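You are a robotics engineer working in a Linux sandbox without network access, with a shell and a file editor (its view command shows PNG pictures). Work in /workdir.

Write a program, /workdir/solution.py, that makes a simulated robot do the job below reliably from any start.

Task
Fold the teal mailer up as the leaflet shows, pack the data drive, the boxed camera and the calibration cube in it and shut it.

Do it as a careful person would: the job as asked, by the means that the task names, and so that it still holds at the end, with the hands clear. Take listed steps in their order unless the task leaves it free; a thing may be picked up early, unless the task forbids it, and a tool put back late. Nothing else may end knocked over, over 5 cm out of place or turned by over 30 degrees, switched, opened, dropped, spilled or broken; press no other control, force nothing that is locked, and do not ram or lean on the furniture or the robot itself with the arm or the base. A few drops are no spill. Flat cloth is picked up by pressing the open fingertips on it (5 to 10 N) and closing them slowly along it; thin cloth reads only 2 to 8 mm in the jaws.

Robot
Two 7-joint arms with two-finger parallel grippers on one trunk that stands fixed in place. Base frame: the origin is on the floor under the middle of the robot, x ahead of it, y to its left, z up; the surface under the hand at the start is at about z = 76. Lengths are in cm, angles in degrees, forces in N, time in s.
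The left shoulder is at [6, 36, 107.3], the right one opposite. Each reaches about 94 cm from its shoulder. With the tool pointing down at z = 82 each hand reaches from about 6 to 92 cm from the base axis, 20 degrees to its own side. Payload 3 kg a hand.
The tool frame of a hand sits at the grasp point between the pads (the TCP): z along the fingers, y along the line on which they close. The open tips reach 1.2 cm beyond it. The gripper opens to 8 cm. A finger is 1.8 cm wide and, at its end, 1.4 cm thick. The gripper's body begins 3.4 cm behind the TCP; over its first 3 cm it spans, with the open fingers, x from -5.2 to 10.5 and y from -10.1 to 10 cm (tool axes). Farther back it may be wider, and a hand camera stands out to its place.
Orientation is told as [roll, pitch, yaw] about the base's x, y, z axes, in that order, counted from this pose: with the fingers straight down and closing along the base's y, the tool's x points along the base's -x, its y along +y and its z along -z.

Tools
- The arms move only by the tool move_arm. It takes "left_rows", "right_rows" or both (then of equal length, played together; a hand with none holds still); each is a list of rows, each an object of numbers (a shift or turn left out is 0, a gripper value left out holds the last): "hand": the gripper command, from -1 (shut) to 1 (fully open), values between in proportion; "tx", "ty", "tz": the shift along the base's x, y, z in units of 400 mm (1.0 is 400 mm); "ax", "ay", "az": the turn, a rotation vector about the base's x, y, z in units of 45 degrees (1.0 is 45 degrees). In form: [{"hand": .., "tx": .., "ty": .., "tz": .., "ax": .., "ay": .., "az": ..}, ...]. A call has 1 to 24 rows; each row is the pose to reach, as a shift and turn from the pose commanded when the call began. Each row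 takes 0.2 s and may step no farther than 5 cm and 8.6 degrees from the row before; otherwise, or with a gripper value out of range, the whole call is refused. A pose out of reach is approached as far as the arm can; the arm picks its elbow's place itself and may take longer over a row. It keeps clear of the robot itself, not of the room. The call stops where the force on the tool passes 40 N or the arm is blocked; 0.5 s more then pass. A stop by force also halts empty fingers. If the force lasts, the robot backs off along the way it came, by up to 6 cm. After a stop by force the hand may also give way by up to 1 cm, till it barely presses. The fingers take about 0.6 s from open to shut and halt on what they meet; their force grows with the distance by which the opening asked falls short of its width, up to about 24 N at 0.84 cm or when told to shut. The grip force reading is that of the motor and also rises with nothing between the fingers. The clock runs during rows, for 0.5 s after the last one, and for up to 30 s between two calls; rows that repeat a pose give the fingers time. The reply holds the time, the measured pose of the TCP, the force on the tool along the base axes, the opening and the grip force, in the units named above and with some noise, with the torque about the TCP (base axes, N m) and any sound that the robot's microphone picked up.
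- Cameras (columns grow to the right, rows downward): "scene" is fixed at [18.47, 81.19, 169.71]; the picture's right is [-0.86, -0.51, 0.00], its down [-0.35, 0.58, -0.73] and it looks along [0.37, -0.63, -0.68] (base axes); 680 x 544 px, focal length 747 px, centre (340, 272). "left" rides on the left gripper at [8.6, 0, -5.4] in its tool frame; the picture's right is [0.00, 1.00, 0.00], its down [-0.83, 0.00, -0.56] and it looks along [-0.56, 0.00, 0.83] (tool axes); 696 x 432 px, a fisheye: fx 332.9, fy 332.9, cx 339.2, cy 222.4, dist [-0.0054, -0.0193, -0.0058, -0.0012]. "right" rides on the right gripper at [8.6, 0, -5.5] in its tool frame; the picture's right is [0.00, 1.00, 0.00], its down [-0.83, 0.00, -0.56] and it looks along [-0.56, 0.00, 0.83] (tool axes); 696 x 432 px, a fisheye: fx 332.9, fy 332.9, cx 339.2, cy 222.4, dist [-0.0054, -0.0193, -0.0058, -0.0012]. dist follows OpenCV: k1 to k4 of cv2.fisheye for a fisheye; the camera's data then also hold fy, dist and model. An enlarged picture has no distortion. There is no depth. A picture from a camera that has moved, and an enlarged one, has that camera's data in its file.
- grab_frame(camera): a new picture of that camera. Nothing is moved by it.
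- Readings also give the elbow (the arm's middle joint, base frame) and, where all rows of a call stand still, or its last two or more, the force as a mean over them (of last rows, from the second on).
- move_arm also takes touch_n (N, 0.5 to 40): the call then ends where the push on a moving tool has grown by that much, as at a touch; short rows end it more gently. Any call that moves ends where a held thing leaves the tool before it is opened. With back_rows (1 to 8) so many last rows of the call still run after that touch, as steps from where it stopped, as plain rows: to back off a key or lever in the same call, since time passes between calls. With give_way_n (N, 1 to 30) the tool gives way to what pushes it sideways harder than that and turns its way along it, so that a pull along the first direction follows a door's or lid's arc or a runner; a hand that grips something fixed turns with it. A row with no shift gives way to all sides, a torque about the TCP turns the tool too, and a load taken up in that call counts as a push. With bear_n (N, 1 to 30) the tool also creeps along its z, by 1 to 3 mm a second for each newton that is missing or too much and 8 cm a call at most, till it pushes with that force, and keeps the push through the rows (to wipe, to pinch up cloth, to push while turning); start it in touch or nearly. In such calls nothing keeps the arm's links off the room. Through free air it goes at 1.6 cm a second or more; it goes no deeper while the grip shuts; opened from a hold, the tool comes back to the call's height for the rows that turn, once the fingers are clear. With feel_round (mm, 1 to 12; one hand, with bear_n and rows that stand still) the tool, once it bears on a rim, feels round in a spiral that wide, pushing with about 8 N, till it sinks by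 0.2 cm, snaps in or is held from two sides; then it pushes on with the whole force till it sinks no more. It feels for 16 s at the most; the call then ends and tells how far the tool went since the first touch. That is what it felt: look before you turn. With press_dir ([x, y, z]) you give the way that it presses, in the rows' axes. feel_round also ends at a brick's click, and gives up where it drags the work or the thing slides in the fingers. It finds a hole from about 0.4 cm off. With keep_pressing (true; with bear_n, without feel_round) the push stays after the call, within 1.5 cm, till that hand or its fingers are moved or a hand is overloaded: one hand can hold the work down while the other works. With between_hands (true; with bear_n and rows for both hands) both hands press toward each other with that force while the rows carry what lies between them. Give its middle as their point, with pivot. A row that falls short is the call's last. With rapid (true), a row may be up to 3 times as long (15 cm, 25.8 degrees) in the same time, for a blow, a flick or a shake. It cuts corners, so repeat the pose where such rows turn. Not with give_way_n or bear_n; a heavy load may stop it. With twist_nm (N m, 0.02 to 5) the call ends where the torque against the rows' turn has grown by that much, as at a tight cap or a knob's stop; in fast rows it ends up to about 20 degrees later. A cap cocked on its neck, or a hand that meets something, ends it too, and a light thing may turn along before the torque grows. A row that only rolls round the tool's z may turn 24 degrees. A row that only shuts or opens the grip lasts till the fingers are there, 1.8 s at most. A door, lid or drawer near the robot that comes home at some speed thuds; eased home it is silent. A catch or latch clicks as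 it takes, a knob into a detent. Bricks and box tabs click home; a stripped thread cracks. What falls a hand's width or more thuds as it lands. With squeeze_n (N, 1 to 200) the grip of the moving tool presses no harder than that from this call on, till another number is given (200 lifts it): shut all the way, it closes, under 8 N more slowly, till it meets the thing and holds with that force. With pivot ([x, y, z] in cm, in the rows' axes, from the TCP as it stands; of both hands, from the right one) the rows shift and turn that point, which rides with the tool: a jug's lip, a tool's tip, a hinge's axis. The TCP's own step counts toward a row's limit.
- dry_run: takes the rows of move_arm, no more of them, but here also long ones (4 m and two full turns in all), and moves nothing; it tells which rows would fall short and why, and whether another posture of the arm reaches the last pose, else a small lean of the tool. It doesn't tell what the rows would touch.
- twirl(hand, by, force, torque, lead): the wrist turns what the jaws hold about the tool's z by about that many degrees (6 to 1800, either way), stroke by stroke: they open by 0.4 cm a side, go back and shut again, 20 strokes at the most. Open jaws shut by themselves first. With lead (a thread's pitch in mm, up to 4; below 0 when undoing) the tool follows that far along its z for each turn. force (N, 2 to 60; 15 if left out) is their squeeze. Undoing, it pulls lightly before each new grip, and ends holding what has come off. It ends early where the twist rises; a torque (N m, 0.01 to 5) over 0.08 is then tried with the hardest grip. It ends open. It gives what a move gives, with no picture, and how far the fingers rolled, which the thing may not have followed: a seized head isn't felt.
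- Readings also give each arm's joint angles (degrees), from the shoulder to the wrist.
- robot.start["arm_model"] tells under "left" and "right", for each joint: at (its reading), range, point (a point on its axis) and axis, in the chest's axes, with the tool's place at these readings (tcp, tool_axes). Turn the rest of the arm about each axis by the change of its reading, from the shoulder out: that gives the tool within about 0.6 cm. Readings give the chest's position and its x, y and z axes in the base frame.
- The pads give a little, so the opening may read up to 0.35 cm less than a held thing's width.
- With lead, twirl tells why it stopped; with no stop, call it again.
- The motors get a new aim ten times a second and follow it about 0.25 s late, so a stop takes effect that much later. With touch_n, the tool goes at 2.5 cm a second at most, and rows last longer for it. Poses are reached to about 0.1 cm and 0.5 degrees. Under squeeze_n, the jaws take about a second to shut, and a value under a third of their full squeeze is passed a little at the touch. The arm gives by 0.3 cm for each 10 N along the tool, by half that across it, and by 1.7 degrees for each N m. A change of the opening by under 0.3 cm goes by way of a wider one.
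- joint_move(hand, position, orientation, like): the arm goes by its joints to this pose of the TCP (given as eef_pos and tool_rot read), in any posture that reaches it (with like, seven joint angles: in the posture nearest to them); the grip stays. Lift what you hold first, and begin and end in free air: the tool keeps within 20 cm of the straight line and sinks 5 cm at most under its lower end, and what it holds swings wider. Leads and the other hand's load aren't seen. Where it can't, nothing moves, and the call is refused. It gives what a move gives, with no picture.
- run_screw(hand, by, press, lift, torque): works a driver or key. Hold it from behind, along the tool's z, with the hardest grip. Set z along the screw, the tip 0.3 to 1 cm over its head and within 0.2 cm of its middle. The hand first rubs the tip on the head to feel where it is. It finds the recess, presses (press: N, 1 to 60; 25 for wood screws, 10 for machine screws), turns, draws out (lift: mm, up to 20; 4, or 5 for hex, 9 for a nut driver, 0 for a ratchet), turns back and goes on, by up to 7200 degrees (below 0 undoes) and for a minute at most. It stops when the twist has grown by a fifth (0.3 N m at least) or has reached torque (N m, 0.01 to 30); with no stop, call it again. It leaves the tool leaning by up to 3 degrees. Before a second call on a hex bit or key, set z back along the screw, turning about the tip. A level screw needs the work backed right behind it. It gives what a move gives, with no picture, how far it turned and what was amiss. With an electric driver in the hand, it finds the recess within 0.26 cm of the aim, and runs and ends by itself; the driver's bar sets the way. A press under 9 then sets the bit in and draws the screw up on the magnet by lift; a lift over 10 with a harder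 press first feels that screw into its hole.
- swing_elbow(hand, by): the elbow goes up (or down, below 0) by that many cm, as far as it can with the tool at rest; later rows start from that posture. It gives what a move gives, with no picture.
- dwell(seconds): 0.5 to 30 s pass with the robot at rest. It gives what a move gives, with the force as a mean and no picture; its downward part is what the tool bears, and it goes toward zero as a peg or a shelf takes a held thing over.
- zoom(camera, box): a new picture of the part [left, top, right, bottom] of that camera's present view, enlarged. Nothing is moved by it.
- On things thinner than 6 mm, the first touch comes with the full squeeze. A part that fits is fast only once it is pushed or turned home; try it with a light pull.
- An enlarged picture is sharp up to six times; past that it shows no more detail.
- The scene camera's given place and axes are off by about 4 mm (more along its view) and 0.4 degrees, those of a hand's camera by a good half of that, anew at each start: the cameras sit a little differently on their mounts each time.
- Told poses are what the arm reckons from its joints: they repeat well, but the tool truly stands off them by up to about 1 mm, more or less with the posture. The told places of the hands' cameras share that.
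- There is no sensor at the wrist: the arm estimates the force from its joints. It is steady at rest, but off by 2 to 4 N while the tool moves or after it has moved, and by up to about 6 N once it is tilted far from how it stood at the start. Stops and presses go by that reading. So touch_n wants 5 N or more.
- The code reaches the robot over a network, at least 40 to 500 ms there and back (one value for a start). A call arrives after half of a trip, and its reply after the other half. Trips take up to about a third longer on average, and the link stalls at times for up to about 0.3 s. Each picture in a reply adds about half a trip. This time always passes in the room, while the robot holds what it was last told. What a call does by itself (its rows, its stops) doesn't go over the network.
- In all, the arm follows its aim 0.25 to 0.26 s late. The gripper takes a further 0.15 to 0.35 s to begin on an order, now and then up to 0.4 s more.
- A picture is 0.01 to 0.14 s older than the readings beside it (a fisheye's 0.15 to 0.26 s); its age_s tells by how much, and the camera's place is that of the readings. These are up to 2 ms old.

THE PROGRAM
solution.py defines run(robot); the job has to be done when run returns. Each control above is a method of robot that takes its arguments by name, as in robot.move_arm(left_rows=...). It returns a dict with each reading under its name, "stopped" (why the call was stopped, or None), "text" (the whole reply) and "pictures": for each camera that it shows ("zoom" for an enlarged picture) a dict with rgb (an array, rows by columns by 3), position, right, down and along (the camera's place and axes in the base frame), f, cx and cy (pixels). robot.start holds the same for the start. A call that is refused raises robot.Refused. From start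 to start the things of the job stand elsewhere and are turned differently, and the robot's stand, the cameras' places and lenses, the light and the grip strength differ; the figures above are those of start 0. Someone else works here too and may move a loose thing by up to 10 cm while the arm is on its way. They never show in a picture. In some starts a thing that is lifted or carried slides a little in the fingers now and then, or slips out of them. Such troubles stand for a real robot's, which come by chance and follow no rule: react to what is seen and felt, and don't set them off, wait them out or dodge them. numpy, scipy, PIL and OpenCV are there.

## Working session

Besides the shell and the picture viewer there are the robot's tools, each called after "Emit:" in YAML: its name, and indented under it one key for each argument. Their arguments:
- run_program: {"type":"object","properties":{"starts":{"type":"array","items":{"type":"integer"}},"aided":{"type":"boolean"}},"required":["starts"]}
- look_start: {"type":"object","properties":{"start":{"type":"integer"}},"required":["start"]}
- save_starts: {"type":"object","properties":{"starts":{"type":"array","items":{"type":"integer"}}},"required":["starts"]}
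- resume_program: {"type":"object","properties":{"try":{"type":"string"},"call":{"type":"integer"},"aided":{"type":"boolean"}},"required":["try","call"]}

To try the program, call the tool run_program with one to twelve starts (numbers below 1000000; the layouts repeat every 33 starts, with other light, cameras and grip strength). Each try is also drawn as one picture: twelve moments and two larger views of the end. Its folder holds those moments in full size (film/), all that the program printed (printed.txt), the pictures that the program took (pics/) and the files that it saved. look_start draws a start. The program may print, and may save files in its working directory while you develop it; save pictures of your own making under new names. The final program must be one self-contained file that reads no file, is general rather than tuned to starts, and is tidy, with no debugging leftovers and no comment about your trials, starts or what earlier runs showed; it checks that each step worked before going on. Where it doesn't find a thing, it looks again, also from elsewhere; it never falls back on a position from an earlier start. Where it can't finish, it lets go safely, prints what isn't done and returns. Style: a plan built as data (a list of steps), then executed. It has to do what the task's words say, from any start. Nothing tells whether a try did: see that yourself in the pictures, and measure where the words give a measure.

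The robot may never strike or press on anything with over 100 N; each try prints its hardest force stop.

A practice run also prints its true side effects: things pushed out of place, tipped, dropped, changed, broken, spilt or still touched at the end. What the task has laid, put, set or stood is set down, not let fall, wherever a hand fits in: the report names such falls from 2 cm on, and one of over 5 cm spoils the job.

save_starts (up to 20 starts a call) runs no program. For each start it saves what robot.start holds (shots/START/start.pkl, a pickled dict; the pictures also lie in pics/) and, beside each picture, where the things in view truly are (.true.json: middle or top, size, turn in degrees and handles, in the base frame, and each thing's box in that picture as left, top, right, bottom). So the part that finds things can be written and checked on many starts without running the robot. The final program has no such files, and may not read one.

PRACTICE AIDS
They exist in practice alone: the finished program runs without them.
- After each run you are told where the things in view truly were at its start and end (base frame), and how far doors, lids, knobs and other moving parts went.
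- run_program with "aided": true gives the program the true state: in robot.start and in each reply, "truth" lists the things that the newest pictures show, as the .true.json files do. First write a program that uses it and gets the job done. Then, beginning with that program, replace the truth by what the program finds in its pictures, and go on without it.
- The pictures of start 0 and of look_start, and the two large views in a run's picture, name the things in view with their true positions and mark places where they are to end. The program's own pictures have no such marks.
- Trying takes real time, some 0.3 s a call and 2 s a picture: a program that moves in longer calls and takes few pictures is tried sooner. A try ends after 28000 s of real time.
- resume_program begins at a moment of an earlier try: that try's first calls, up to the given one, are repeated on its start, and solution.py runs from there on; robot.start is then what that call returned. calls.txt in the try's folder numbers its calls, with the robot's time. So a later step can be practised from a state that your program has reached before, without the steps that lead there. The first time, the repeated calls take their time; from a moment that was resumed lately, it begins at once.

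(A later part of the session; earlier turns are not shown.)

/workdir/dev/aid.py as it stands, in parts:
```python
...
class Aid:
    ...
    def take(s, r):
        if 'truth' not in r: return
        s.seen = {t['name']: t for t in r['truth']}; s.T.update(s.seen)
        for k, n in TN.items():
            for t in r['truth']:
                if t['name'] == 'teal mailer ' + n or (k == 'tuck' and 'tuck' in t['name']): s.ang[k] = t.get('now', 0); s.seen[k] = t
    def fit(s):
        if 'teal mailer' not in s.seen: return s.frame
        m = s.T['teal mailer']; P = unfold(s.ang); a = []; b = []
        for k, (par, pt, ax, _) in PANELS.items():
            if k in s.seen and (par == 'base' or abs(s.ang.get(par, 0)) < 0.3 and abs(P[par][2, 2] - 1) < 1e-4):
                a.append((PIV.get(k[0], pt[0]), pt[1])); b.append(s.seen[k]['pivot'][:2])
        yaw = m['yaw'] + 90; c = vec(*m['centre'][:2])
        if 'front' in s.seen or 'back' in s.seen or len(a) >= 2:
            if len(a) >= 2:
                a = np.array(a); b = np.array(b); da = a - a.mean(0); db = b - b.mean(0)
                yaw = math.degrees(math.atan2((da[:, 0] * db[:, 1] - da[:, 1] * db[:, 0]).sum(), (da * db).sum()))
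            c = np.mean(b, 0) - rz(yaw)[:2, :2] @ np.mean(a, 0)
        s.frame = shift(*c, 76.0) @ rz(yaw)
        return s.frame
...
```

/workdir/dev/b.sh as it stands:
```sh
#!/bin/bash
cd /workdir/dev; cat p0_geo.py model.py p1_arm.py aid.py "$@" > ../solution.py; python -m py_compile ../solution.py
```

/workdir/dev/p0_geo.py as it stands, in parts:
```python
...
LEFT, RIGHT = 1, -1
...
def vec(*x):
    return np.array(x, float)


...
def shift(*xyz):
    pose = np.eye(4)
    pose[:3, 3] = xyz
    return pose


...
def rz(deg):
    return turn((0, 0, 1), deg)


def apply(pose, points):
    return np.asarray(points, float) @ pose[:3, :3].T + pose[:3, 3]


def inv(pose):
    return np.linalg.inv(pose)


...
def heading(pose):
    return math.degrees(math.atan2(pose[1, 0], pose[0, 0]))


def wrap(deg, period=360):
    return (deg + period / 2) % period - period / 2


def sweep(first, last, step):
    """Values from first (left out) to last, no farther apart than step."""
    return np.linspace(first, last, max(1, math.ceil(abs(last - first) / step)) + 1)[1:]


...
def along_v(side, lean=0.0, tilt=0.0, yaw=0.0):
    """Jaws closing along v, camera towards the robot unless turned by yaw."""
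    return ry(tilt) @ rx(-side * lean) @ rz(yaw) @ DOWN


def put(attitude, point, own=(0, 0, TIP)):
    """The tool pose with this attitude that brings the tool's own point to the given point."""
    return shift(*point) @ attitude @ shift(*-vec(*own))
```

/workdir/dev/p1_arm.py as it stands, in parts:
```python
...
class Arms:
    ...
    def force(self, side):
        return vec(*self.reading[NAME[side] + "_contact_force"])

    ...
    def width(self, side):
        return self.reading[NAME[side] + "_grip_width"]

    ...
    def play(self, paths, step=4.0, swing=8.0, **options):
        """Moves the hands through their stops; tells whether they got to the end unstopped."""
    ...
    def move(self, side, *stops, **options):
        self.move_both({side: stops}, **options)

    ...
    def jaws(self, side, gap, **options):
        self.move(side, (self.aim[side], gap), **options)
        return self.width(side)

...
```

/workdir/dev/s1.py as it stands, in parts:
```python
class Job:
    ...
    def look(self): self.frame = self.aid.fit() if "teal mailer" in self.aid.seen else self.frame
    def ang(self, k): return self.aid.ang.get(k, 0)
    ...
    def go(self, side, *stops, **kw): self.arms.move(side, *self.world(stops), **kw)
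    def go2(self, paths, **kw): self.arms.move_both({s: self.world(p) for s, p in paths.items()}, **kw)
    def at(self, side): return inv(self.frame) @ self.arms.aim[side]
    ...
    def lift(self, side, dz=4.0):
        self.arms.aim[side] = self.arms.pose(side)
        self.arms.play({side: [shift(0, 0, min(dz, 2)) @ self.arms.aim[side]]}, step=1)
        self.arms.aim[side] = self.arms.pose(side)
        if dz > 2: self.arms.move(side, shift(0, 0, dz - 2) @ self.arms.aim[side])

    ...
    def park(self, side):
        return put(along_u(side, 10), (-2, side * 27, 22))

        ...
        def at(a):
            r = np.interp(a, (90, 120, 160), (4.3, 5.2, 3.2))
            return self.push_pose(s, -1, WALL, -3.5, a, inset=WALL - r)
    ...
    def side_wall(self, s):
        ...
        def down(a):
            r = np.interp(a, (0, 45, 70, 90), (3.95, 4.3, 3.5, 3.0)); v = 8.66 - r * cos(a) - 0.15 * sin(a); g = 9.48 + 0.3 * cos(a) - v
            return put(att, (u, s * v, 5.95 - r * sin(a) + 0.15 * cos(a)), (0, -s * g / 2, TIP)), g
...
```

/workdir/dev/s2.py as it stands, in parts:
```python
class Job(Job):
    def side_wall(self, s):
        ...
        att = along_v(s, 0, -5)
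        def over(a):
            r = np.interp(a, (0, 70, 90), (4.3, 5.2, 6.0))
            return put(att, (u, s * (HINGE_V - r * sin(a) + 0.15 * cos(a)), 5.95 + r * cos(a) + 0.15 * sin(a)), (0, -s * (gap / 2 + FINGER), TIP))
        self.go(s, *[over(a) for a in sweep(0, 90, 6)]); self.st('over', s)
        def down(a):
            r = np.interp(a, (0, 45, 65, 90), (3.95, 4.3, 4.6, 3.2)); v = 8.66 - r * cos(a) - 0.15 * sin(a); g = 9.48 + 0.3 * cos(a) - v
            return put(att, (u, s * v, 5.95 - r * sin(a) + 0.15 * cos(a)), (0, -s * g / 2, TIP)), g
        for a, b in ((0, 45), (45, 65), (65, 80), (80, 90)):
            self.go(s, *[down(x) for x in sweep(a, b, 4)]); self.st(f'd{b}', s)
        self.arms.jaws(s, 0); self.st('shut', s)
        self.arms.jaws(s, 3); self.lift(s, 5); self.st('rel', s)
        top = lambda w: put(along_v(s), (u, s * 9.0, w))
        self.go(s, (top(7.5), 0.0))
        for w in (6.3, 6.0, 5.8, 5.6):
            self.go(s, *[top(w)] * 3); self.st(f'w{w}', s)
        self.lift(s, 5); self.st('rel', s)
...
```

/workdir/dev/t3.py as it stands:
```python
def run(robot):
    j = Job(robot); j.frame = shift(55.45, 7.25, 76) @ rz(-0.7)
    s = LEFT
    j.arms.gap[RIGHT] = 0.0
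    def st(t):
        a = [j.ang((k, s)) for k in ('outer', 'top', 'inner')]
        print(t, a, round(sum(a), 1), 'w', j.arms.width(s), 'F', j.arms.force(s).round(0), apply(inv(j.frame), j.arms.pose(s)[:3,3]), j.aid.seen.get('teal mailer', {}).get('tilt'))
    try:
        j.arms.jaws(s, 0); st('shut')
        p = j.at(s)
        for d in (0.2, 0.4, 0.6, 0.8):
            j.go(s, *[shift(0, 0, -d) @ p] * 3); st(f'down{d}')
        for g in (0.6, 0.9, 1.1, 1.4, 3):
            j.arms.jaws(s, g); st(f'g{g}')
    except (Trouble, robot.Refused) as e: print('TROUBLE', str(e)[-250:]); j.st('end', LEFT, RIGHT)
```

Emit:
resume_program:
  try: "047_start0"
  call: 125
  aided: true

```text
start 0: the program ran to its end; ended at 324 s after 10 calls; force stops 0; side effects: mailer front is still touched; picture: runs/048_start0/film.png
truly, at the start (base frame, cm): teal mailer middle [54.8, 1.2, 76.1], turned -105.0 degrees; data drive middle [54.7, -36.3, 77.3], turned -25.0 degrees; teal mailer inside top [55.1, 1.1, 76.3], turned -105.0 degrees; boxed camera middle [57.4, -29.3, 77.7], turned -18.0 degrees; calibration cube middle [52.2, -42.8, 77.8], turned -9.0 degrees; teal mailer left outer wall middle [58.0, 13.0, 76.1], turned to -0.0 degrees (shut 90.0, open 0.0); teal mailer left back ear middle [65.9, 10.0, 76.1], turned to 0.0 degrees (shut 90.0, open 0.0); teal mailer left wall top middle [58.9, 16.1, 76.1], turned to 0.0 degrees (shut 90.0, open 0.0); teal mailer left inner wall middle [59.7, 19.2, 76.1], turned to 0.0 degrees (shut 90.0, open 0.0); teal mailer left front ear middle [49.7, 14.5, 76.1], turned to -0.0 degrees (shut 90.0, open 0.0); teal mailer back wall middle [63.0, -1.1, 76.1], turned to -0.0 degrees (shut 90.0, open 0.0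); teal mailer left lid wing middle [73.9, 6.6, 76.1], turned to 0.0 degrees (shut 90.0, open 0.0); teal mailer front wall middle [46.5, 3.5, 76.1], turned to 0.0 degrees (shut 90.0, open 0.0); teal mailer lid middle [71.1, -3.3, 76.1], turned to -0.0 degrees (shut 90.0, open 0.0); post tray middle [54.7, -36.3, 76.6], turned -21.0 degrees; teal mailer right back ear middle [59.8, -12.1, 76.1], turned to 0.0 degrees (shut 90.0, open 0.0)
truly, at the end (base frame, cm): teal mailer middle [55.4, 7.2, 76.2], turned -91.0 degrees; teal mailer inside top [55.8, 7.2, 76.3], turned -91.0 degrees; calibration cube middle [52.2, -42.8, 77.8], turned -9.0 degrees; teal mailer left inner wall middle [55.6, 15.8, 79.3], turned to 102.9 degrees (shut 90.0, open 0.0); teal mailer left outer wall middle [55.6, 16.5, 79.1], turned to 89.7 degrees (shut 90.0, open 0.0); teal mailer left wall top middle [55.6, 16.2, 82.1], turned to 76.2 degrees (shut 90.0, open 0.0); teal mailer left front ear middle [52.3, 16.3, 79.0], turned to 89.5 degrees (shut 90.0, open 0.0); teal mailer left back ear middle [58.9, 16.1, 79.1], turned to 89.5 degrees (shut 90.0, open 0.0); teal mailer right front ear middle [52.0, -1.6, 79.0], turned to 93.5 degrees (shut 90.0, open 0.0); teal mailer front wall middle [49.7, 7.3, 79.0], turned to 88.3 degrees (shut 90.0, open 0.0); teal mailer right outer wall middle [55.2, -5.0, 76.5], turned to 6.4 degrees (shut 90.0, open 0.0); teal mailer right back ear middle [58.6, -1.7, 79.1], turned to 92.9 degrees (shut 90.0, open 0.0); teal mailer left lid wing middle [61.9, 17.4, 87.6], turned to 0.1 degrees (shut 90.0, open 0.0); teal mailer back wall middle [61.3, 7.1, 79.1], turned to 85.8 degrees (shut 90.0, open 0.0); teal mailer right wall top middle [55.1, -8.3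, 76.8], turned to 0.3 degrees (shut 90.0, open 0.0); teal mailer lid middle [61.8, 7.1, 87.4], turned to 1.3 degrees (shut 90.0, open 0.0)
truly, parts that move: teal mailer left outer wall turns from 90 (shut) to 0 (open) degrees: -0 at the start, -0 to 90.5 on the way, 89.7 at the end; teal mailer left back ear turns from 90 (shut) to 0 (open) degrees: 0 at the start, 0 to 90.9 on the way, 89.5 at the end; teal mailer left wall top turns from 90 (shut) to 0 (open) degrees: 0 at the start, -0.5 to 98.2 on the way, 76.2 at the end; teal mailer left inner wall turns from 90 (shut) to 0 (open) degrees: 0 at the start, 0 to 108.7 on the way, 102.9 at the end; teal mailer left front ear turns from 90 (shut) to 0 (open) degrees: -0 at the start, -0 to 93.6 on the way, 89.5 at the end; teal mailer back wall turns from 90 (shut) to 0 (open) degrees: -0 at the start, -0 to 92.4 on the way, 85.8 at the end; teal mailer left lid wing turns from 90 (shut) to 0 (open) degrees: 0 at the start, 0 to 0.1 on the way, 0.1 at the end; teal mailer front wall turns from 90 (shut) to 0 (open) degrees: 0 at the start, 0 to 88.7 on the way, 88.3 at the end
shut [89.9, 71.4, 108.7] 270.0 w 0.9 F [-0. -2. -4.] [-0.12  8.99  3.89] 1
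down0.2 [89.9, 71.7, 108.5] 270.1 w 0.9 F [-0. -1. -3.] [-0.09  9.    3.79] 1
down0.4 [89.9, 72.1, 108.0] 270.0 w 0.93 F [ 0. -1. -1.] [-0.13  9.01  3.61] 1
down0.6 [90.0, 72.6, 107.5] 270.1 w 0.93 F [ 1. -1. -0.] [-0.14  9.    3.43] 0
down0.8 [90.0, 72.7, 107.5] 270.2 w 0.93 F [ 1. -0.  2.] [-0.14  9.    3.42] 0
g0.6 [89.9, 72.7, 107.4] 270.0 w 0.93 F [ 2.  0. -3.] [-0.14  8.99  3.45] 0
g0.9 [89.9, 72.7, 107.5] 270.1 w 0.93 F [ 2.  0. -3.] [-0.13  8.99  3.45] 0
g1.1 [89.7, 75.4, 103.7] 268.8 w 1.11 F [ 2.  0. -3.] [-0.14  8.99  3.46] 0
g1.4 [89.7, 75.9, 103.2] 268.8 w 1.41 F [ 2.  1. -2.] [-0.13  8.99  3.46] 0
g3 [89.7, 76.2, 102.9] 268.8 w 3.0 F [ 1.  0. -2.] [-0.13  8.99  3.46] 0
```

```bash
cd /workdir/dev; python - <<'EOF'
import re
t=open('t3.py').read()
a=t.index("        p = j.at(s)"); b=t.index("    except")
t=t[:a]+'''        j.arms.jaws(s, 0.85); st('light')
        p = j.at(s)
        for d in (0.6, 1.0, 1.2, 1.4, 1.6, 1.8):
            j.go(s, *[shift(0, 0, -d) @ p] * 3); st(f'down{d}')
        j.arms.jaws(s, 3); st('open'); j.lift(s, 6); st('up')
        j.arms.jaws(-s, 4); j.lift(-s, 8)
        j.go2({s: [j.park(s)], -s: [j.park(-s)]}); j.st('done')
'''+t[b:]
open('t3.py','w').write(t)
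EOF
./b.sh s1.py s2.py t3.py
```

```text
(no output)
```

Emit:
resume_program:
  try: "047_start0"
  call: 125
  aided: true

```text
start 0: the program ran to its end; ended at 332 s after 15 calls; force stops 0; side effects: none; picture: runs/049_start0/film.png
truly, at the start (base frame, cm): teal mailer middle [54.8, 1.2, 76.1], turned -105.0 degrees; data drive middle [54.7, -36.3, 77.3], turned -25.0 degrees; teal mailer inside top [55.1, 1.1, 76.3], turned -105.0 degrees; boxed camera middle [57.4, -29.3, 77.7], turned -18.0 degrees; calibration cube middle [52.2, -42.8, 77.8], turned -9.0 degrees; teal mailer left outer wall middle [58.0, 13.0, 76.1], turned to -0.0 degrees (shut 90.0, open 0.0); teal mailer left back ear middle [65.9, 10.0, 76.1], turned to 0.0 degrees (shut 90.0, open 0.0); teal mailer left wall top middle [58.9, 16.1, 76.1], turned to 0.0 degrees (shut 90.0, open 0.0); teal mailer left inner wall middle [59.7, 19.2, 76.1], turned to 0.0 degrees (shut 90.0, open 0.0); teal mailer left front ear middle [49.7, 14.5, 76.1], turned to -0.0 degrees (shut 90.0, open 0.0); teal mailer back wall middle [63.0, -1.1, 76.1], turned to -0.0 degrees (shut 90.0, open 0.0); teal mailer left lid wing middle [73.9, 6.6, 76.1], turned to 0.0 degrees (shut 90.0, open 0.0); teal mailer front wall middle [46.5, 3.5, 76.1], turned to 0.0 degrees (shut 90.0, open 0.0); teal mailer lid middle [71.1, -3.3, 76.1], turned to -0.0 degrees (shut 90.0, open 0.0); post tray middle [54.7, -36.3, 76.6], turned -21.0 degrees; teal mailer right back ear middle [59.8, -12.1, 76.1], turned to 0.0 degrees (shut 90.0, open 0.0)
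truly, at the end (base frame, cm): teal mailer middle [55.4, 7.2, 76.1], turned -91.0 degrees; data drive middle [54.7, -36.3, 77.3], turned -25.0 degrees; teal mailer inside top [55.8, 7.2, 76.3], turned -91.0 degrees; boxed camera middle [57.4, -29.3, 77.7], turned -18.0 degrees; calibration cube middle [52.2, -42.8, 77.8], turned -9.0 degrees; teal mailer right lid wing middle [61.5, -3.3, 87.5], turned to 1.0 degrees (shut 90.0, open 0.0); teal mailer left lid wing middle [61.9, 17.4, 87.5], turned to 0.1 degrees (shut 90.0, open 0.0); teal mailer right inner wall middle [55.1, -11.4, 77.2], turned to 0.3 degrees (shut 90.0, open 0.0); teal mailer left wall top middle [55.6, 16.2, 82.0], turned to 84.0 degrees (shut 90.0, open 0.0); teal mailer right wall top middle [55.1, -8.3, 76.8], turned to 0.3 degrees (shut 90.0, open 0.0); teal mailer left outer wall middle [55.6, 16.5, 79.1], turned to 89.5 degrees (shut 90.0, open 0.0); teal mailer left front ear middle [52.3, 16.3, 79.0], turned to 89.5 degrees (shut 90.0, open 0.0); teal mailer right outer wall middle [55.2, -5.0, 76.5], turned to 6.4 degrees (shut 90.0, open 0.0); teal mailer right front ear middle [52.0, -1.6, 79.0], turned to 93.5 degrees (shut 90.0, open 0.0); teal mailer left inner wall middle [55.6, 15.8, 79.2], turned to 95.3 degrees (shut 90.0, open 0.0); teal mailer left back ear middle [58.9, 16.1, 79.1], turned to 89.5 degrees (shut 90.0, open 0.0)
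truly, parts that move: teal mailer left outer wall turns from 90 (shut) to 0 (open) degrees: -0 at the start, -0 to 89.9 on the way, 89.5 at the end; teal mailer left back ear turns from 90 (shut) to 0 (open) degrees: 0 at the start, 0 to 89.5 on the way, 89.5 at the end; teal mailer left wall top turns from 90 (shut) to 0 (open) degrees: 0 at the start, 0 to 84 on the way, 84 at the end; teal mailer left inner wall turns from 90 (shut) to 0 (open) degrees: 0 at the start, 0 to 108.8 on the way, 95.3 at the end; teal mailer left front ear turns from 90 (shut) to 0 (open) degrees: -0 at the start, -0 to 89.5 on the way, 89.5 at the end; teal mailer back wall turns from 90 (shut) to 0 (open) degrees: -0 at the start, -0 to 85.9 on the way, 85.8 at the end; teal mailer left lid wing turns from 90 (shut) to 0 (open) degrees: 0 at the start, 0 to 0.1 on the way, 0.1 at the end; teal mailer front wall turns from 90 (shut) to 0 (open) degrees: 0 at the start, 0 to 88.3 on the way, 88.3 at the end
shut [89.9, 71.4, 108.7] 270.0 w 0.9 F [-0. -2. -4.] [-0.12  8.99  3.89] 1
light [89.9, 71.3, 108.8] 270.0 w 0.96 F [-0. -1. -4.] [-0.1   8.99  3.93] 2
down0.6 [89.8, 74.2, 105.9] 269.9 w 0.93 F [ 0. -1. -0.] [-0.1   8.98  3.42] 0
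  SND 4 heard: click, click
down1.0 [89.7, 80.9, 99.4] 270.0 w 0.96 F [ 1. -0.  2.] [-0.06  8.99  3.12] 0
down1.2 [89.6, 81.2, 99.2] 270.0 w 0.96 F [ 2. -0.  2.] [-0.06  8.99  2.95] 0
down1.4 [89.6, 81.6, 98.8] 270.0 w 0.96 F [1. 2. 6.] [-0.04  8.96  2.89] 0
down1.6 [89.7, 81.6, 98.8] 270.1 w 0.96 F [-0.  3. 11.] [-0.04  8.96  2.88] 0
down1.8 [89.6, 83.7, 96.7] 270.0 w 0.96 F [ 1.  2. 15.] [-0.03  8.96  2.86] 0
open [89.5, 84.0, 95.3] 268.8 w 2.94 F [ 3.  1. -2.] [-0.05  8.96  2.87] 0
up [89.5, 84.0, 95.3] 268.8 w 2.94 F [ 3. -2. -3.] [-0.11  9.11  8.11] 0
#15 done | F?88 B?86 Lo=90 Lt=84 Li=95 Ro=6 | d-0.05,-0.05,-0.5
```

```bash
cd /workdir/dev; python - <<'EOF'
t=open('s2.py').read()
a=t.index("        for a, b in ((0, 45), (45, 65)")
t=t[:a]+'''        self.go(s, *[down(x) for x in sweep(0, 90, 4)]); self.st('d90', s)
        self.arms.jaws(s, 0); self.st('shut', s)
        self.arms.jaws(s, 0.85)
        p = self.at(s)
        self.go(s, shift(0, 0, 2.9 - p[2, 3]) @ p, step=0.2); self.st('down', s)
        self.arms.play({s: [self.arms.aim[s]] * 8}, bear_n=20); self.st('bear', s)
        self.arms.jaws(s, 3); self.lift(s, 6); self.st('rel', s)
        self.arms.jaws(-s, 4); self.lift(-s, 8)
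        self.go2({s: [self.park(s)], -s: [self.park(-s)]}); self.st('done')

    def item(self, name):
        t = self.aid.T[name]
        return shift(*t['centre']) @ rz(wrap(t['yaw'], 90 if 'cube' in name else 180)), vec(*t['size'])

    def pack(self, name, depth, back, route):
        s = RIGHT
        pose, size = self.item(name)
        hold = put(along_v(s), (-back, 0, size[2] / 2 - depth))
        grip = pose @ hold
        self.arms.move(s, (shift(0, 0, 14) @ grip, size[1] + 1.6)); self.arms.move(s, shift(0, 0, 3) @ grip, grip, step=2)
        w = self.arms.jaws(s, 0); print(name, 'width', w, size)
        self.arms.move(s, shift(0, 0, 2) @ grip, shift(0, 0, 12) @ grip, step=2)
        self.look()
        place = lambda u, v, w: put(along_v(s), (u - back, v, w))
        u, v, w = route[0]
        self.go(s, place(-3, -16, 12), place(-2, v, 10.5), place(u, v, 10), place(u, v, 8.6), step=3); self.st('over', s)
        self.go(s, *[place(*p) for p in route], step=1); self.st('in', s)
        self.arms.jaws(s, size[1] + 0.6)
        u, v, w = route[-1]
        self.go(s, place(u, v, 8), place(-3, v, 12), place(-3, -16, 14), step=2); self.st('out', s)
        self.items()

    def items(self):
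        F = self.aid.fit()
        print('   ', [(n[-5:], apply(inv(F), self.aid.T[n]['centre']).round(2).tolist(), round(self.aid.T[n]['yaw'] - heading(F))) for n in ('data drive', 'boxed camera', 'calibration cube') if n in self.aid.seen])

    def packing(self):
        self.pack('data drive', 1.0, 0.6, [(0.5, -2.9, 1.85)])
        self.pack('boxed camera', 1.1, 0.8, [(0, 2.4, 2.4), (0, -0.8, 2.4), (0, 3.4, 2.4), (0.4, 3.4, 1.9)])
        self.pack('calibration cube', 0.9, 0, [(-1, -0.5, 3.15)])
        self.go(RIGHT, self.park(RIGHT))
'''
open('s2.py','w').write(t)
EOF
cat > t3.py <<'EOF'
def run(robot):
    j = Job(robot); j.frame = shift(55.45, 7.25, 76) @ rz(-0.7)
    try:
        j.side_wall(RIGHT); j.packing()
    except (Trouble, robot.Refused) as e: print('TROUBLE', str(e)[-250:]); j.st('end', LEFT, RIGHT)
EOF
./b.sh s1.py s2.py t3.py; tail -1 ../runs/049_start0/calls.txt
```

```text
140 331.4 s move_arm
```

Emit:
resume_program:
  try: "049_start0"
  call: 140
  aided: true

```text
start 0: the program crashed; ended at 376 s after 20 calls; force stops 0; side effects: none; picture: runs/050_start0/film.png
truly, at the start (base frame, cm): teal mailer middle [54.8, 1.2, 76.1], turned -105.0 degrees; data drive middle [54.7, -36.3, 77.3], turned -25.0 degrees; teal mailer inside top [55.1, 1.1, 76.3], turned -105.0 degrees; boxed camera middle [57.4, -29.3, 77.7], turned -18.0 degrees; calibration cube middle [52.2, -42.8, 77.8], turned -9.0 degrees; teal mailer left outer wall middle [58.0, 13.0, 76.1], turned to -0.0 degrees (shut 90.0, open 0.0); teal mailer left back ear middle [65.9, 10.0, 76.1], turned to 0.0 degrees (shut 90.0, open 0.0); teal mailer left wall top middle [58.9, 16.1, 76.1], turned to 0.0 degrees (shut 90.0, open 0.0); teal mailer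 left inner wall middle [59.7, 19.2, 76.1], turned to 0.0 degrees (shut 90.0, open 0.0); teal mailer left front ear middle [49.7, 14.5, 76.1], turned to -0.0 degrees (shut 90.0, open 0.0); teal mailer back wall middle [63.0, -1.1, 76.1], turned to -0.0 degrees (shut 90.0, open 0.0); teal mailer left lid wing middle [73.9, 6.6, 76.1], turned to 0.0 degrees (shut 90.0, open 0.0); teal mailer front wall middle [46.5, 3.5, 76.1], turned to 0.0 degrees (shut 90.0, open 0.0); teal mailer lid middle [71.1, -3.3, 76.1], turned to -0.0 degrees (shut 90.0, open 0.0); post tray middle [54.7, -36.3, 76.6], turned -21.0 degrees; teal mailer right back ear middle [59.8, -12.1, 76.1], turned to 0.0 degrees (shut 90.0, open 0.0)
truly, at the end (base frame, cm): teal mailer middle [55.5, 7.2, 76.1], turned -92.0 degrees; data drive middle [54.7, -36.3, 77.3], turned -25.0 degrees; teal mailer inside top [55.9, 7.2, 76.3], turned -92.0 degrees; boxed camera middle [57.4, -29.3, 77.7], turned -18.0 degrees; calibration cube middle [52.2, -42.8, 77.8], turned -9.0 degrees; teal mailer right lid wing middle [61.5, -3.3, 87.5], turned to 1.0 degrees (shut 90.0, open 0.0); teal mailer right inner wall middle [55.0, -11.4, 77.2], turned to 0.3 degrees (shut 90.0, open 0.0); teal mailer left wall top middle [55.8, 16.2, 82.0], turned to 84.0 degrees (shut 90.0, open 0.0); teal mailer right wall top middle [55.1, -8.2, 76.8], turned to 0.3 degrees (shut 90.0, open 0.0); teal mailer left front ear middle [52.7, 16.3, 78.9], turned to 89.5 degrees (shut 90.0, open 0.0); teal mailer right front ear middle [52.1, -1.7, 78.9], turned to 90.5 degrees (shut 90.0, open 0.0); teal mailer left outer wall middle [55.8, 16.6, 79.1], turned to 89.5 degrees (shut 90.0, open 0.0); teal mailer right outer wall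 middle [55.2, -5.0, 76.5], turned to 6.2 degrees (shut 90.0, open 0.0); teal mailer left inner wall middle [55.8, 15.8, 79.2], turned to 95.3 degrees (shut 90.0, open 0.0); post tray middle [54.7, -36.3, 76.6], turned -21.0 degrees; teal mailer right back ear middle [58.6, -1.8, 79.1], turned to 92.9 degrees (shut 90.0, open 0.0)
truly, parts that move: teal mailer left outer wall turns from 90 (shut) to 0 (open) degrees: -0 at the start, -0 to 89.9 on the way, 89.5 at the end; teal mailer left back ear turns from 90 (shut) to 0 (open) degrees: 0 at the start, 0 to 89.5 on the way, 89.5 at the end; teal mailer left wall top turns from 90 (shut) to 0 (open) degrees: 0 at the start, 0 to 84 on the way, 84 at the end; teal mailer left inner wall turns from 90 (shut) to 0 (open) degrees: 0 at the start, 0 to 108.8 on the way, 95.3 at the end; teal mailer left front ear turns from 90 (shut) to 0 (open) degrees: -0 at the start, -0 to 89.5 on the way, 89.5 at the end; teal mailer back wall turns from 90 (shut) to 0 (open) degrees: -0 at the start, -0 to 85.9 on the way, 85.8 at the end; teal mailer left lid wing turns from 90 (shut) to 0 (open) degrees: 0 at the start, 0 to 0.1 on the way, 0.1 at the end; teal mailer front wall turns from 90 (shut) to 0 (open) degrees: 0 at the start, 0 to 90.9 on the way, 90.9 at the end
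#3 grip L[-5.79  6.59  4.43] F[ 1. -1. -3.] g0.0 e52 | F=89 B=86 Lo=90 Lt=84 Li=95 Ro?6 | d4.20,-0.04,-0.5
#4 rolled L[-5.79  8.2   5.18] F[ 3. -2. -1.] g0.0 e59 | F=89 B=86 Lo=90 Lt=84 Li=95 Ro?6 | d4.20,-0.04,-0.5
#5 under R[  0.12 -23.68   9.15] F[-0. -1.  1.] g5.2 e-26 | F=89 B=86 Lo=90 Lt=84 Li=95 Ro=6 | d4.20,-0.05,-0.5
#6 o55 R[  0.1  -20.19   8.92] F[-1. -1.  1.] g5.2 e-24 L[-5.73  6.6   4.46] F[ 1.  1. -2.] g0.0 e52 | F=89 B=86 Lo=90 Lt=84 Li=95 Ro=6 | d4.20,-0.05,-0.5
#7 up R[  0.07 -13.51  11.43] F[-1. -1.  1.] g5.2 e-19 | F=89 B=86 Lo=90 Lt=84 Li=95 Ro=6 | d4.20,-0.05,-0.5
#8 over R[-0.1  -7.4   7.26] F[ 0. -0.  2.] g5.2 e-15 | F=89 B=86 Lo=90 Lt=84 Li=95 Ro=6 | d4.20,-0.05,-0.5
#9 d90 R[-0.12 -8.99  3.92] F[-1.  1.  0.] g1.0 e-14 | F=89 B=86 Lo=90 Lt=84 Li=95 Ro=6 | d4.20,-0.05,-0.5
#10 shut R[-0.11 -9.    3.91] F[-1.  1. -0.] g0.3 e-14 | F=89 B=86 Lo=90 Lt=84 Li=95 Ro=6 | d4.20,-0.05,-0.5
#12 down R[-0.11 -9.03  2.94] F[-2.  1.  1.] g0.9 e-13 | F=89 B=86 Lo=90 Lt=84 Li=95 Ro=6 | d4.20,-0.05,-0.5
#13 bear R[ 0.11 -9.    2.6 ] F[-4. -4. 19.] g0.9 e-14 | F=91 B=86 Lo=90 Lt=84 Li=95 Ro=6 | d4.20,-0.00,-0.7
#16 rel R[-0.06 -9.02  7.73] F[-2.  1. -1.] g3.0 e-16 | F=91 B=86 Lo=90 Lt=84 Li=95 Ro=6 | d4.20,-0.00,-0.7
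#20 done | F?91 B?86 Lo=90 Lt=84 Li=95 Ro=6 | d4.20,-0.00,-0.5
Traceback (most recent call last):
  File "solution.py", line 675, in run
    j.side_wall(RIGHT); j.packing()
                        ~~~~~~~~~^^
  File "solution.py", line 668, in packing
    self.pack('data drive', 1.0, 0.6, [(0.5, -2.9, 1.85)])
    ~~~~~~~~~^^^^^^^^^^^^^^^^^^^^^^^^^^^^^^^^^^^^^^^^^^^^^
  File "solution.py", line 647, in pack
    pose, size = self.item(name)
                 ~~~~~~~~~^^^^^^
  File "solution.py", line 642, in item
    t = self.aid.T[name]
        ~~~~~~~~~~^^^^^^
KeyError: 'data drive'
```

```bash
cd /workdir/dev; python - <<'EOF'
t=open('aid.py').read()
t=t.replace("(par == 'base' or abs(s.ang.get(par, 0)) < 0.3 and abs(P[par][2, 2] - 1) < 1e-4)","(par == 'base' or par in s.seen and abs(s.ang.get(par, 0)) < 0.3 and abs(P[par][2, 2] - 1) < 1e-4 and s.seen[k]['pivot'][2] < 76.5)")
t+='''    def peek(s, cam):
        r = s.arms.robot.grab_frame(camera=cam); s.take(r); s.n += 1; return r['pictures'][cam]
'''
open('aid.py','w').write(t)
t=open('s2.py').read()
t=t.replace("        t = self.aid.T[name]\n","        if name not in self.aid.T: self.aid.peek('scene')\n        t = self.aid.T[name]\n")
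open('s2.py','w').write(t)
EOF
./b.sh s1.py s2.py t3.py
```

```text
(no output)
```

Emit:
resume_program:
  try: "049_start0"
  call: 140
  aided: true

```text
start 0: the program ran to its end; ended at 388 s after 26 calls; force stops 0; side effects: post drive was dropped, not set down; data drive was let fall 12 cm into its place; picture: runs/051_start0/film.png
truly, at the start (base frame, cm): teal mailer middle [54.8, 1.2, 76.1], turned -105.0 degrees; data drive middle [54.7, -36.3, 77.3], turned -25.0 degrees; teal mailer inside top [55.1, 1.1, 76.3], turned -105.0 degrees; boxed camera middle [57.4, -29.3, 77.7], turned -18.0 degrees; calibration cube middle [52.2, -42.8, 77.8], turned -9.0 degrees; teal mailer left outer wall middle [58.0, 13.0, 76.1], turned to -0.0 degrees (shut 90.0, open 0.0); teal mailer left back ear middle [65.9, 10.0, 76.1], turned to 0.0 degrees (shut 90.0, open 0.0); teal mailer left wall top middle [58.9, 16.1, 76.1], turned to 0.0 degrees (shut 90.0, open 0.0); teal mailer left inner wall middle [59.7, 19.2, 76.1], turned to 0.0 degrees (shut 90.0, open 0.0); teal mailer left front ear middle [49.7, 14.5, 76.1], turned to -0.0 degrees (shut 90.0, open 0.0); teal mailer back wall middle [63.0, -1.1, 76.1], turned to -0.0 degrees (shut 90.0, open 0.0); teal mailer left lid wing middle [73.9, 6.6, 76.1], turned to 0.0 degrees (shut 90.0, open 0.0); teal mailer front wall middle [46.5, 3.5, 76.1], turned to 0.0 degrees (shut 90.0, open 0.0); teal mailer lid middle [71.1, -3.3, 76.1], turned to -0.0 degrees (shut 90.0, open 0.0); post tray middle [54.7, -36.3, 76.6], turned -21.0 degrees; teal mailer right back ear middle [59.8, -12.1, 76.1], turned to 0.0 degrees (shut 90.0, open 0.0)
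truly, at the end (base frame, cm): teal mailer middle [55.4, 7.1, 76.1], turned -91.0 degrees; data drive middle [53.6, -35.8, 77.3], turned -35.0 degrees; teal mailer inside top [55.8, 7.1, 76.3], turned -91.0 degrees; boxed camera middle [57.4, -29.3, 77.7], turned -18.0 degrees; calibration cube middle [52.2, -42.8, 77.8], turned -9.0 degrees; post tray middle [54.7, -36.3, 76.6], turned -21.0 degrees; teal mailer left lid wing middle [61.9, 17.3, 87.5], turned to 0.1 degrees (shut 90.0, open 0.0); teal mailer left wall top middle [55.6, 16.2, 82.0], turned to 84.0 degrees (shut 90.0, open 0.0); teal mailer left outer wall middle [55.6, 16.5, 79.1], turned to 89.5 degrees (shut 90.0, open 0.0); teal mailer left front ear middle [52.4, 16.2, 79.0], turned to 89.5 degrees (shut 90.0, open 0.0); toy eggplant middle [77.2, -39.7, 77.6], turned -81.0 degrees; teal mailer left inner wall middle [55.6, 15.8, 79.2], turned to 95.3 degrees (shut 90.0, open 0.0); teal mailer tuck flap middle [62.0, 7.0, 95.4], turned to 0.8 degrees (shut 90.0, open 0.0); teal mailer lid middle [61.7, 7.0, 87.4], turned to 1.2 degrees (shut 90.0, open 0.0); teal mailer right lid wing middle [61.4, -3.3, 87.5], turned to 1.0 degrees (shut 90.0, open 0.0); teal mailer right wall top middle [55.2, -1.9, 82.0], turned to 82.5 degrees (shut 90.0, open 0.0)
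truly, parts that move: teal mailer left outer wall turns from 90 (shut) to 0 (open) degrees: -0 at the start, -0 to 89.5 on the way, 89.5 at the end; teal mailer left back ear turns from 90 (shut) to 0 (open) degrees: 0 at the start, 0 to 89.5 on the way, 89.5 at the end; teal mailer left wall top turns from 90 (shut) to 0 (open) degrees: 0 at the start, 0 to 84 on the way, 84 at the end; teal mailer left inner wall turns from 90 (shut) to 0 (open) degrees: 0 at the start, 0 to 95.3 on the way, 95.3 at the end; teal mailer left front ear turns from 90 (shut) to 0 (open) degrees: -0 at the start, -0 to 89.5 on the way, 89.5 at the end; teal mailer back wall turns from 90 (shut) to 0 (open) degrees: -0 at the start, -0 to 86.1 on the way, 86.1 at the end; teal mailer left lid wing turns from 90 (shut) to 0 (open) degrees: 0 at the start, 0 to 0.1 on the way, 0.1 at the end; teal mailer front wall turns from 90 (shut) to 0 (open) degrees: 0 at the start, 0 to 88.8 on the way, 88.8 at the end
#3 grip L[-5.8   6.61  4.48] F[ 1. -1. -2.] g0.3 e52 | F=88 B=86 Lo=90 Lt=84 Li=95 Ro?6 | d-0.05,-0.01,0.3
#4 rolled L[-5.76  8.27  5.19] F[ 3. -2. -1.] g0.3 e59 | F=88 B=86 Lo=90 Lt=84 Li=95 Ro=6 | d-0.04,0.55,-0.1 tilt20
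#5 under R[  0.1  -23.65   9.19] F[-1. -1.  2.] g5.2 e-25 | F=88 B=86 Lo=90 Lt=84 Li=95 Ro=6 | d0.01,0.55,-0.1 tilt20
#6 o55 R[  0.09 -20.15   8.98] F[-1. -2.  0.] g5.2 e-22 L[-5.74  6.58  4.47] F[ 2.  1. -2.] g0.3 e52 | F=89 B=86 Lo=90 Lt=84 Li=95 Ro=47 Rt=9 Ri=8 | d0.03,-0.02,0.1
#7 up R[  0.02 -13.55  11.42] F[-2. -2.  1.] g5.2 e-17 | F=89 B=86 Lo=90 Lt=84 Li=95 Ro=85 Rt=7 Ri=6 | d0.05,0.00,0.3
#8 over R[-0.15 -7.34  7.41] F[-0. -1.  2.] g5.2 e-13 | F=89 B=86 Lo=90 Lt=84 Li=95 Ro=90 Rt=81 Ri=10 | d0.05,-0.02,0.3
#9 d90 R[-0.14 -8.98  3.95] F[-1.  4. -1.] g1.4 e-13 | F=89 B=86 Lo=90 Lt=84 Li=95 Ro=89 Rt=74 Ri=98 | d-0.04,-0.25,-0.3 tilt1
#10 shut R[-0.11 -9.06  3.91] F[-1. -0. -2.] g0.9 e-13 | F=89 B=86 Lo=90 Lt=84 Li=95 Ro=90 Rt=70 Ri=110 | d-0.02,-0.10,0.1 tilt1
  SND 12 heard: click, click
#12 down R[-0.09 -9.03  3.1 ] F[-1. -2.  5.] g1.0 e-13 | F=89 B=86 Lo=90 Lt=84 Li=95 Ro=90 Rt=81 Ri=99 | d-0.02,-0.00,0.1
#13 bear R[-0.07 -8.97  2.85] F[-7. -6. 20.] g1.0 e-13 | F=89 B=86 Lo=90 Lt=84 Li=95 Ro=90 Rt=82 Ri=98 | d-0.02,-0.00,0.1
#16 rel R[-0.12 -9.03  8.09] F[-1. -0. -1.] g3.0 e-15 | F=89 B=86 Lo=90 Lt=84 Li=95 Ro=90 Rt=82 Ri=97 | d-0.02,-0.05,-0.1
#20 done | F?89 B?86 Lo=90 Lt=84 Li=95 Ro=90 Rt=82 Ri=97 | d0.00,-0.05,0.0
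data drive width 4.44 [8.  4.5 1.8]
STOP stopped in row 2 (right hand): the held thing left the tool; the commanded pose is now the measured one
  SND 26 stopped in row 2 (right hand): the held thing left the tool; the commanded pose is now the measured one
TROUBLE stopped in row 2 (right hand): the held thing left the tool; the commanded pose is now the measured one
#26 end L[-1.92 27.3  23.19] F[ 1. -1. -3.] g4.0 e62 R[ -0.66 -41.5   14.44] F[-1.  1.  2.] g0.0 e-33 | F?89 B?86 Lo=90 Lt=84 Li=95 Ro?90 Rt?82 Ri?97 | d0.00,0.00,0.0
```

```bash
cd /workdir/dev; tail -8 ../runs/051_start0/calls.txt; cat > t3.py <<'EOF'
def run(robot):
    j = Job(robot); j.frame = shift(55.4, 7.1, 76) @ rz(-1); s = RIGHT
    def st(t):
        j.aid.peek('right')
        p, _ = j.item('data drive'); d = inv(j.arms.pose(s)) @ p
        print(t, d[:3,3], j.aid.T['data drive'].get('tilt'), j.arms.width(s), j.arms.reading['right_grip_force'], j.arms.force(s), j.arms.reading['time'])
    try:
        pose, size = j.item('data drive')
        grip = pose @ put(along_v(s), (-0.6, 0, size[2] / 2 - 1.0))
        j.arms.move(s, (shift(0, 0, 14) @ grip, size[1] + 1.6)); j.arms.move(s, shift(0, 0, 3) @ grip, grip, step=2)
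        j.arms.jaws(s, 0); st('shut')
        for z in (0.5, 2, 5, 8, 12):
            j.arms.move(s, shift(0, 0, z) @ grip, step=2); st(f'z{z}')
        for k in range(4):
            j.arms.move(s, shift(0, 2, 0) @ j.arms.aim[s] @ rz(-4), step=3); st(f'k{k}')
    except (Trouble, robot.Refused) as e: print('TROUBLE', str(e)[-250:]); print(j.arms.reading['text'])
EOF
./b.sh s1.py s2.py t3.py
```

```text
159 373.1 s move_arm
160 376.2 s move_arm
161 376.6 s grab_frame
162 380.5 s move_arm
163 382.9 s move_arm
164 384.6 s move_arm
165 386.6 s move_arm
166 387.8 s move_arm
```

Emit:
resume_program:
  try: "051_start0"
  call: 160
  aided: true

```text
start 0: the program ran to its end; ended at 399 s after 23 calls; force stops 0; side effects: post drive is still touched; picture: runs/052_start0/film.png
truly, at the start (base frame, cm): teal mailer middle [54.8, 1.2, 76.1], turned -105.0 degrees; data drive middle [54.7, -36.3, 77.3], turned -25.0 degrees; teal mailer inside top [55.1, 1.1, 76.3], turned -105.0 degrees; boxed camera middle [57.4, -29.3, 77.7], turned -18.0 degrees; calibration cube middle [52.2, -42.8, 77.8], turned -9.0 degrees; teal mailer left outer wall middle [58.0, 13.0, 76.1], turned to -0.0 degrees (shut 90.0, open 0.0); teal mailer left back ear middle [65.9, 10.0, 76.1], turned to 0.0 degrees (shut 90.0, open 0.0); teal mailer left wall top middle [58.9, 16.1, 76.1], turned to 0.0 degrees (shut 90.0, open 0.0); teal mailer left inner wall middle [59.7, 19.2, 76.1], turned to 0.0 degrees (shut 90.0, open 0.0); teal mailer left front ear middle [49.7, 14.5, 76.1], turned to -0.0 degrees (shut 90.0, open 0.0); teal mailer back wall middle [63.0, -1.1, 76.1], turned to -0.0 degrees (shut 90.0, open 0.0); teal mailer left lid wing middle [73.9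, 6.6, 76.1], turned to 0.0 degrees (shut 90.0, open 0.0); teal mailer front wall middle [46.5, 3.5, 76.1], turned to 0.0 degrees (shut 90.0, open 0.0); teal mailer lid middle [71.1, -3.3, 76.1], turned to -0.0 degrees (shut 90.0, open 0.0); post tray middle [54.7, -36.3, 76.6], turned -21.0 degrees; teal mailer right back ear middle [59.8, -12.1, 76.1], turned to 0.0 degrees (shut 90.0, open 0.0)
truly, at the end (base frame, cm): teal mailer middle [55.4, 7.1, 76.1], turned -91.0 degrees; data drive middle [54.7, -28.1, 89.3], turned -9.0 degrees; teal mailer inside top [55.8, 7.1, 76.3], turned -91.0 degrees; boxed camera middle [57.4, -29.3, 77.7], turned -18.0 degrees; calibration cube middle [52.1, -42.8, 77.8], turned -9.0 degrees; post tray middle [54.7, -36.3, 76.6], turned -21.0 degrees; teal mailer left lid wing middle [61.9, 17.3, 87.5], turned to 0.1 degrees (shut 90.0, open 0.0); teal mailer left wall top middle [55.6, 16.2, 82.0], turned to 84.0 degrees (shut 90.0, open 0.0); teal mailer right lid wing middle [61.4, -3.3, 87.5], turned to 1.0 degrees (shut 90.0, open 0.0); teal mailer left outer wall middle [55.6, 16.5, 79.1], turned to 89.5 degrees (shut 90.0, open 0.0); teal mailer left front ear middle [52.4, 16.2, 79.0], turned to 89.5 degrees (shut 90.0, open 0.0); teal mailer left inner wall middle [55.6, 15.8, 79.2], turned to 95.3 degrees (shut 90.0, open 0.0); teal mailer right wall top middle [55.2, -1.9, 82.0], turned to 82.5 degrees (shut 90.0, open 0.0); teal mailer right outer wall middle [55.2, -2.2, 79.1], turned to 89.5 degrees (shut 90.0, open 0.0); teal mailer right front ear middle [52.0, -1.8, 79.0], turned to 89.5 degrees (shut 90.0, open 0.0); teal mailer right back ear middle [58.5, -1.9, 79.1], turned to 89.5 degrees (shut 90.0, open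 0.0)
truly, parts that move: teal mailer left outer wall turns from 90 (shut) to 0 (open) degrees: -0 at the start, -0 to 89.5 on the way, 89.5 at the end; teal mailer left back ear turns from 90 (shut) to 0 (open) degrees: 0 at the start, 0 to 89.5 on the way, 89.5 at the end; teal mailer left wall top turns from 90 (shut) to 0 (open) degrees: 0 at the start, 0 to 84 on the way, 84 at the end; teal mailer left inner wall turns from 90 (shut) to 0 (open) degrees: 0 at the start, 0 to 95.3 on the way, 95.3 at the end; teal mailer left front ear turns from 90 (shut) to 0 (open) degrees: -0 at the start, -0 to 89.5 on the way, 89.5 at the end; teal mailer back wall turns from 90 (shut) to 0 (open) degrees: -0 at the start, -0 to 86.1 on the way, 86.1 at the end; teal mailer left lid wing turns from 90 (shut) to 0 (open) degrees: 0 at the start, 0 to 0.1 on the way, 0.1 at the end; teal mailer front wall turns from 90 (shut) to 0 (open) degrees: 0 at the start, 0 to 88.8 on the way, 88.8 at the end
shut [-0.61  0.06  1.05] 0 4.44 23.6 [ 0.  -0.1  0.3] 384.6
z0.5 [-0.63 -0.03  0.99] 0 4.44 23.8 [-1.6 -0.2 -2.3] 386.3
z2 [-0.61  0.05  1.05] 0 4.44 24.1 [-0.2  0.7 -1.5] 387.6
z5 [-0.64  0.02  0.99] 0 4.44 24.2 [-0.7 -0.2 -0.8] 389.2
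z8 [-0.62 -0.04  1.  ] 0 4.44 24.3 [-1.1  0.1 -1.5] 390.8
z12 [-0.65 -0.02  1.02] 0 4.44 24.3 [-1.4  0.7 -0.4] 392.3
k0 [-0.56  0.08  0.93] 0 4.44 23.5 [-1.6 -1.3 -1. ] 393.8
k1 [-0.62 -0.02  1.14] 0 4.44 23.5 [-0.5 -1.4 -1.4] 395.3
k2 [-0.58  0.09  1.03] 0 4.44 24.0 [-2.  -1.2 -1.2] 396.6
k3 [-0.65  0.03  1.08] 0 4.44 24.1 [-0.7 -0.2 -0.1] 398.1
```

```bash
cd /workdir/dev; python - <<'EOF'
t=open('s2.py').read()
a=t.index("    def pack(self"); b=t.index("    def items(self)")
t=t[:a]+'''    def pack(self, name, depth, back, route):
        s = RIGHT
        for attempt in range(3):
            self.aid.peek('right')
            pose, size = self.item(name)
            grip = pose @ put(along_v(s), (-back, 0, size[2] / 2 - depth))
            self.arms.move(s, (shift(0, 0, 9) @ grip, size[1] + 1.6)); self.arms.move(s, shift(0, 0, 3) @ grip, grip, step=2)
            w = self.arms.jaws(s, 0); print(name, 'width', w, size)
            place = lambda u, v, w: put(along_v(s), (u - back, v, w))
            u, v, w = route[0]; high = 7.2 + size[2] - depth
            try:
                self.arms.move(s, shift(0, 0, 2) @ grip, shift(0, 0, 4) @ grip, step=2)
                self.go(s, place(-3, -17, high), place(-2, v, high), place(u, v, high), step=3); self.st('over', s)
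                self.go(s, *[place(*p) for p in route], step=1); self.st('in', s)
                break
            except Trouble as e:
                print('lost', e); self.lift(s, 6)
        self.arms.jaws(s, size[1] + 0.6)
        u, v, w = route[-1]
        self.go(s, place(u, v, 8), place(-3, v, 9), place(-3, -16, 10), step=2); self.st('out', s)
        self.items()

'''+t[b:]
open('s2.py','w').write(t)
EOF
cat > t3.py <<'EOF'
def run(robot):
    j = Job(robot); j.frame = shift(55.4, 7.1, 76) @ rz(-1)
    try:
        j.packing()
    except (Trouble, robot.Refused) as e: print('TROUBLE', str(e)[-250:]); j.st('end', LEFT, RIGHT)
EOF
./b.sh s1.py s2.py t3.py
```

```text
(no output)
```

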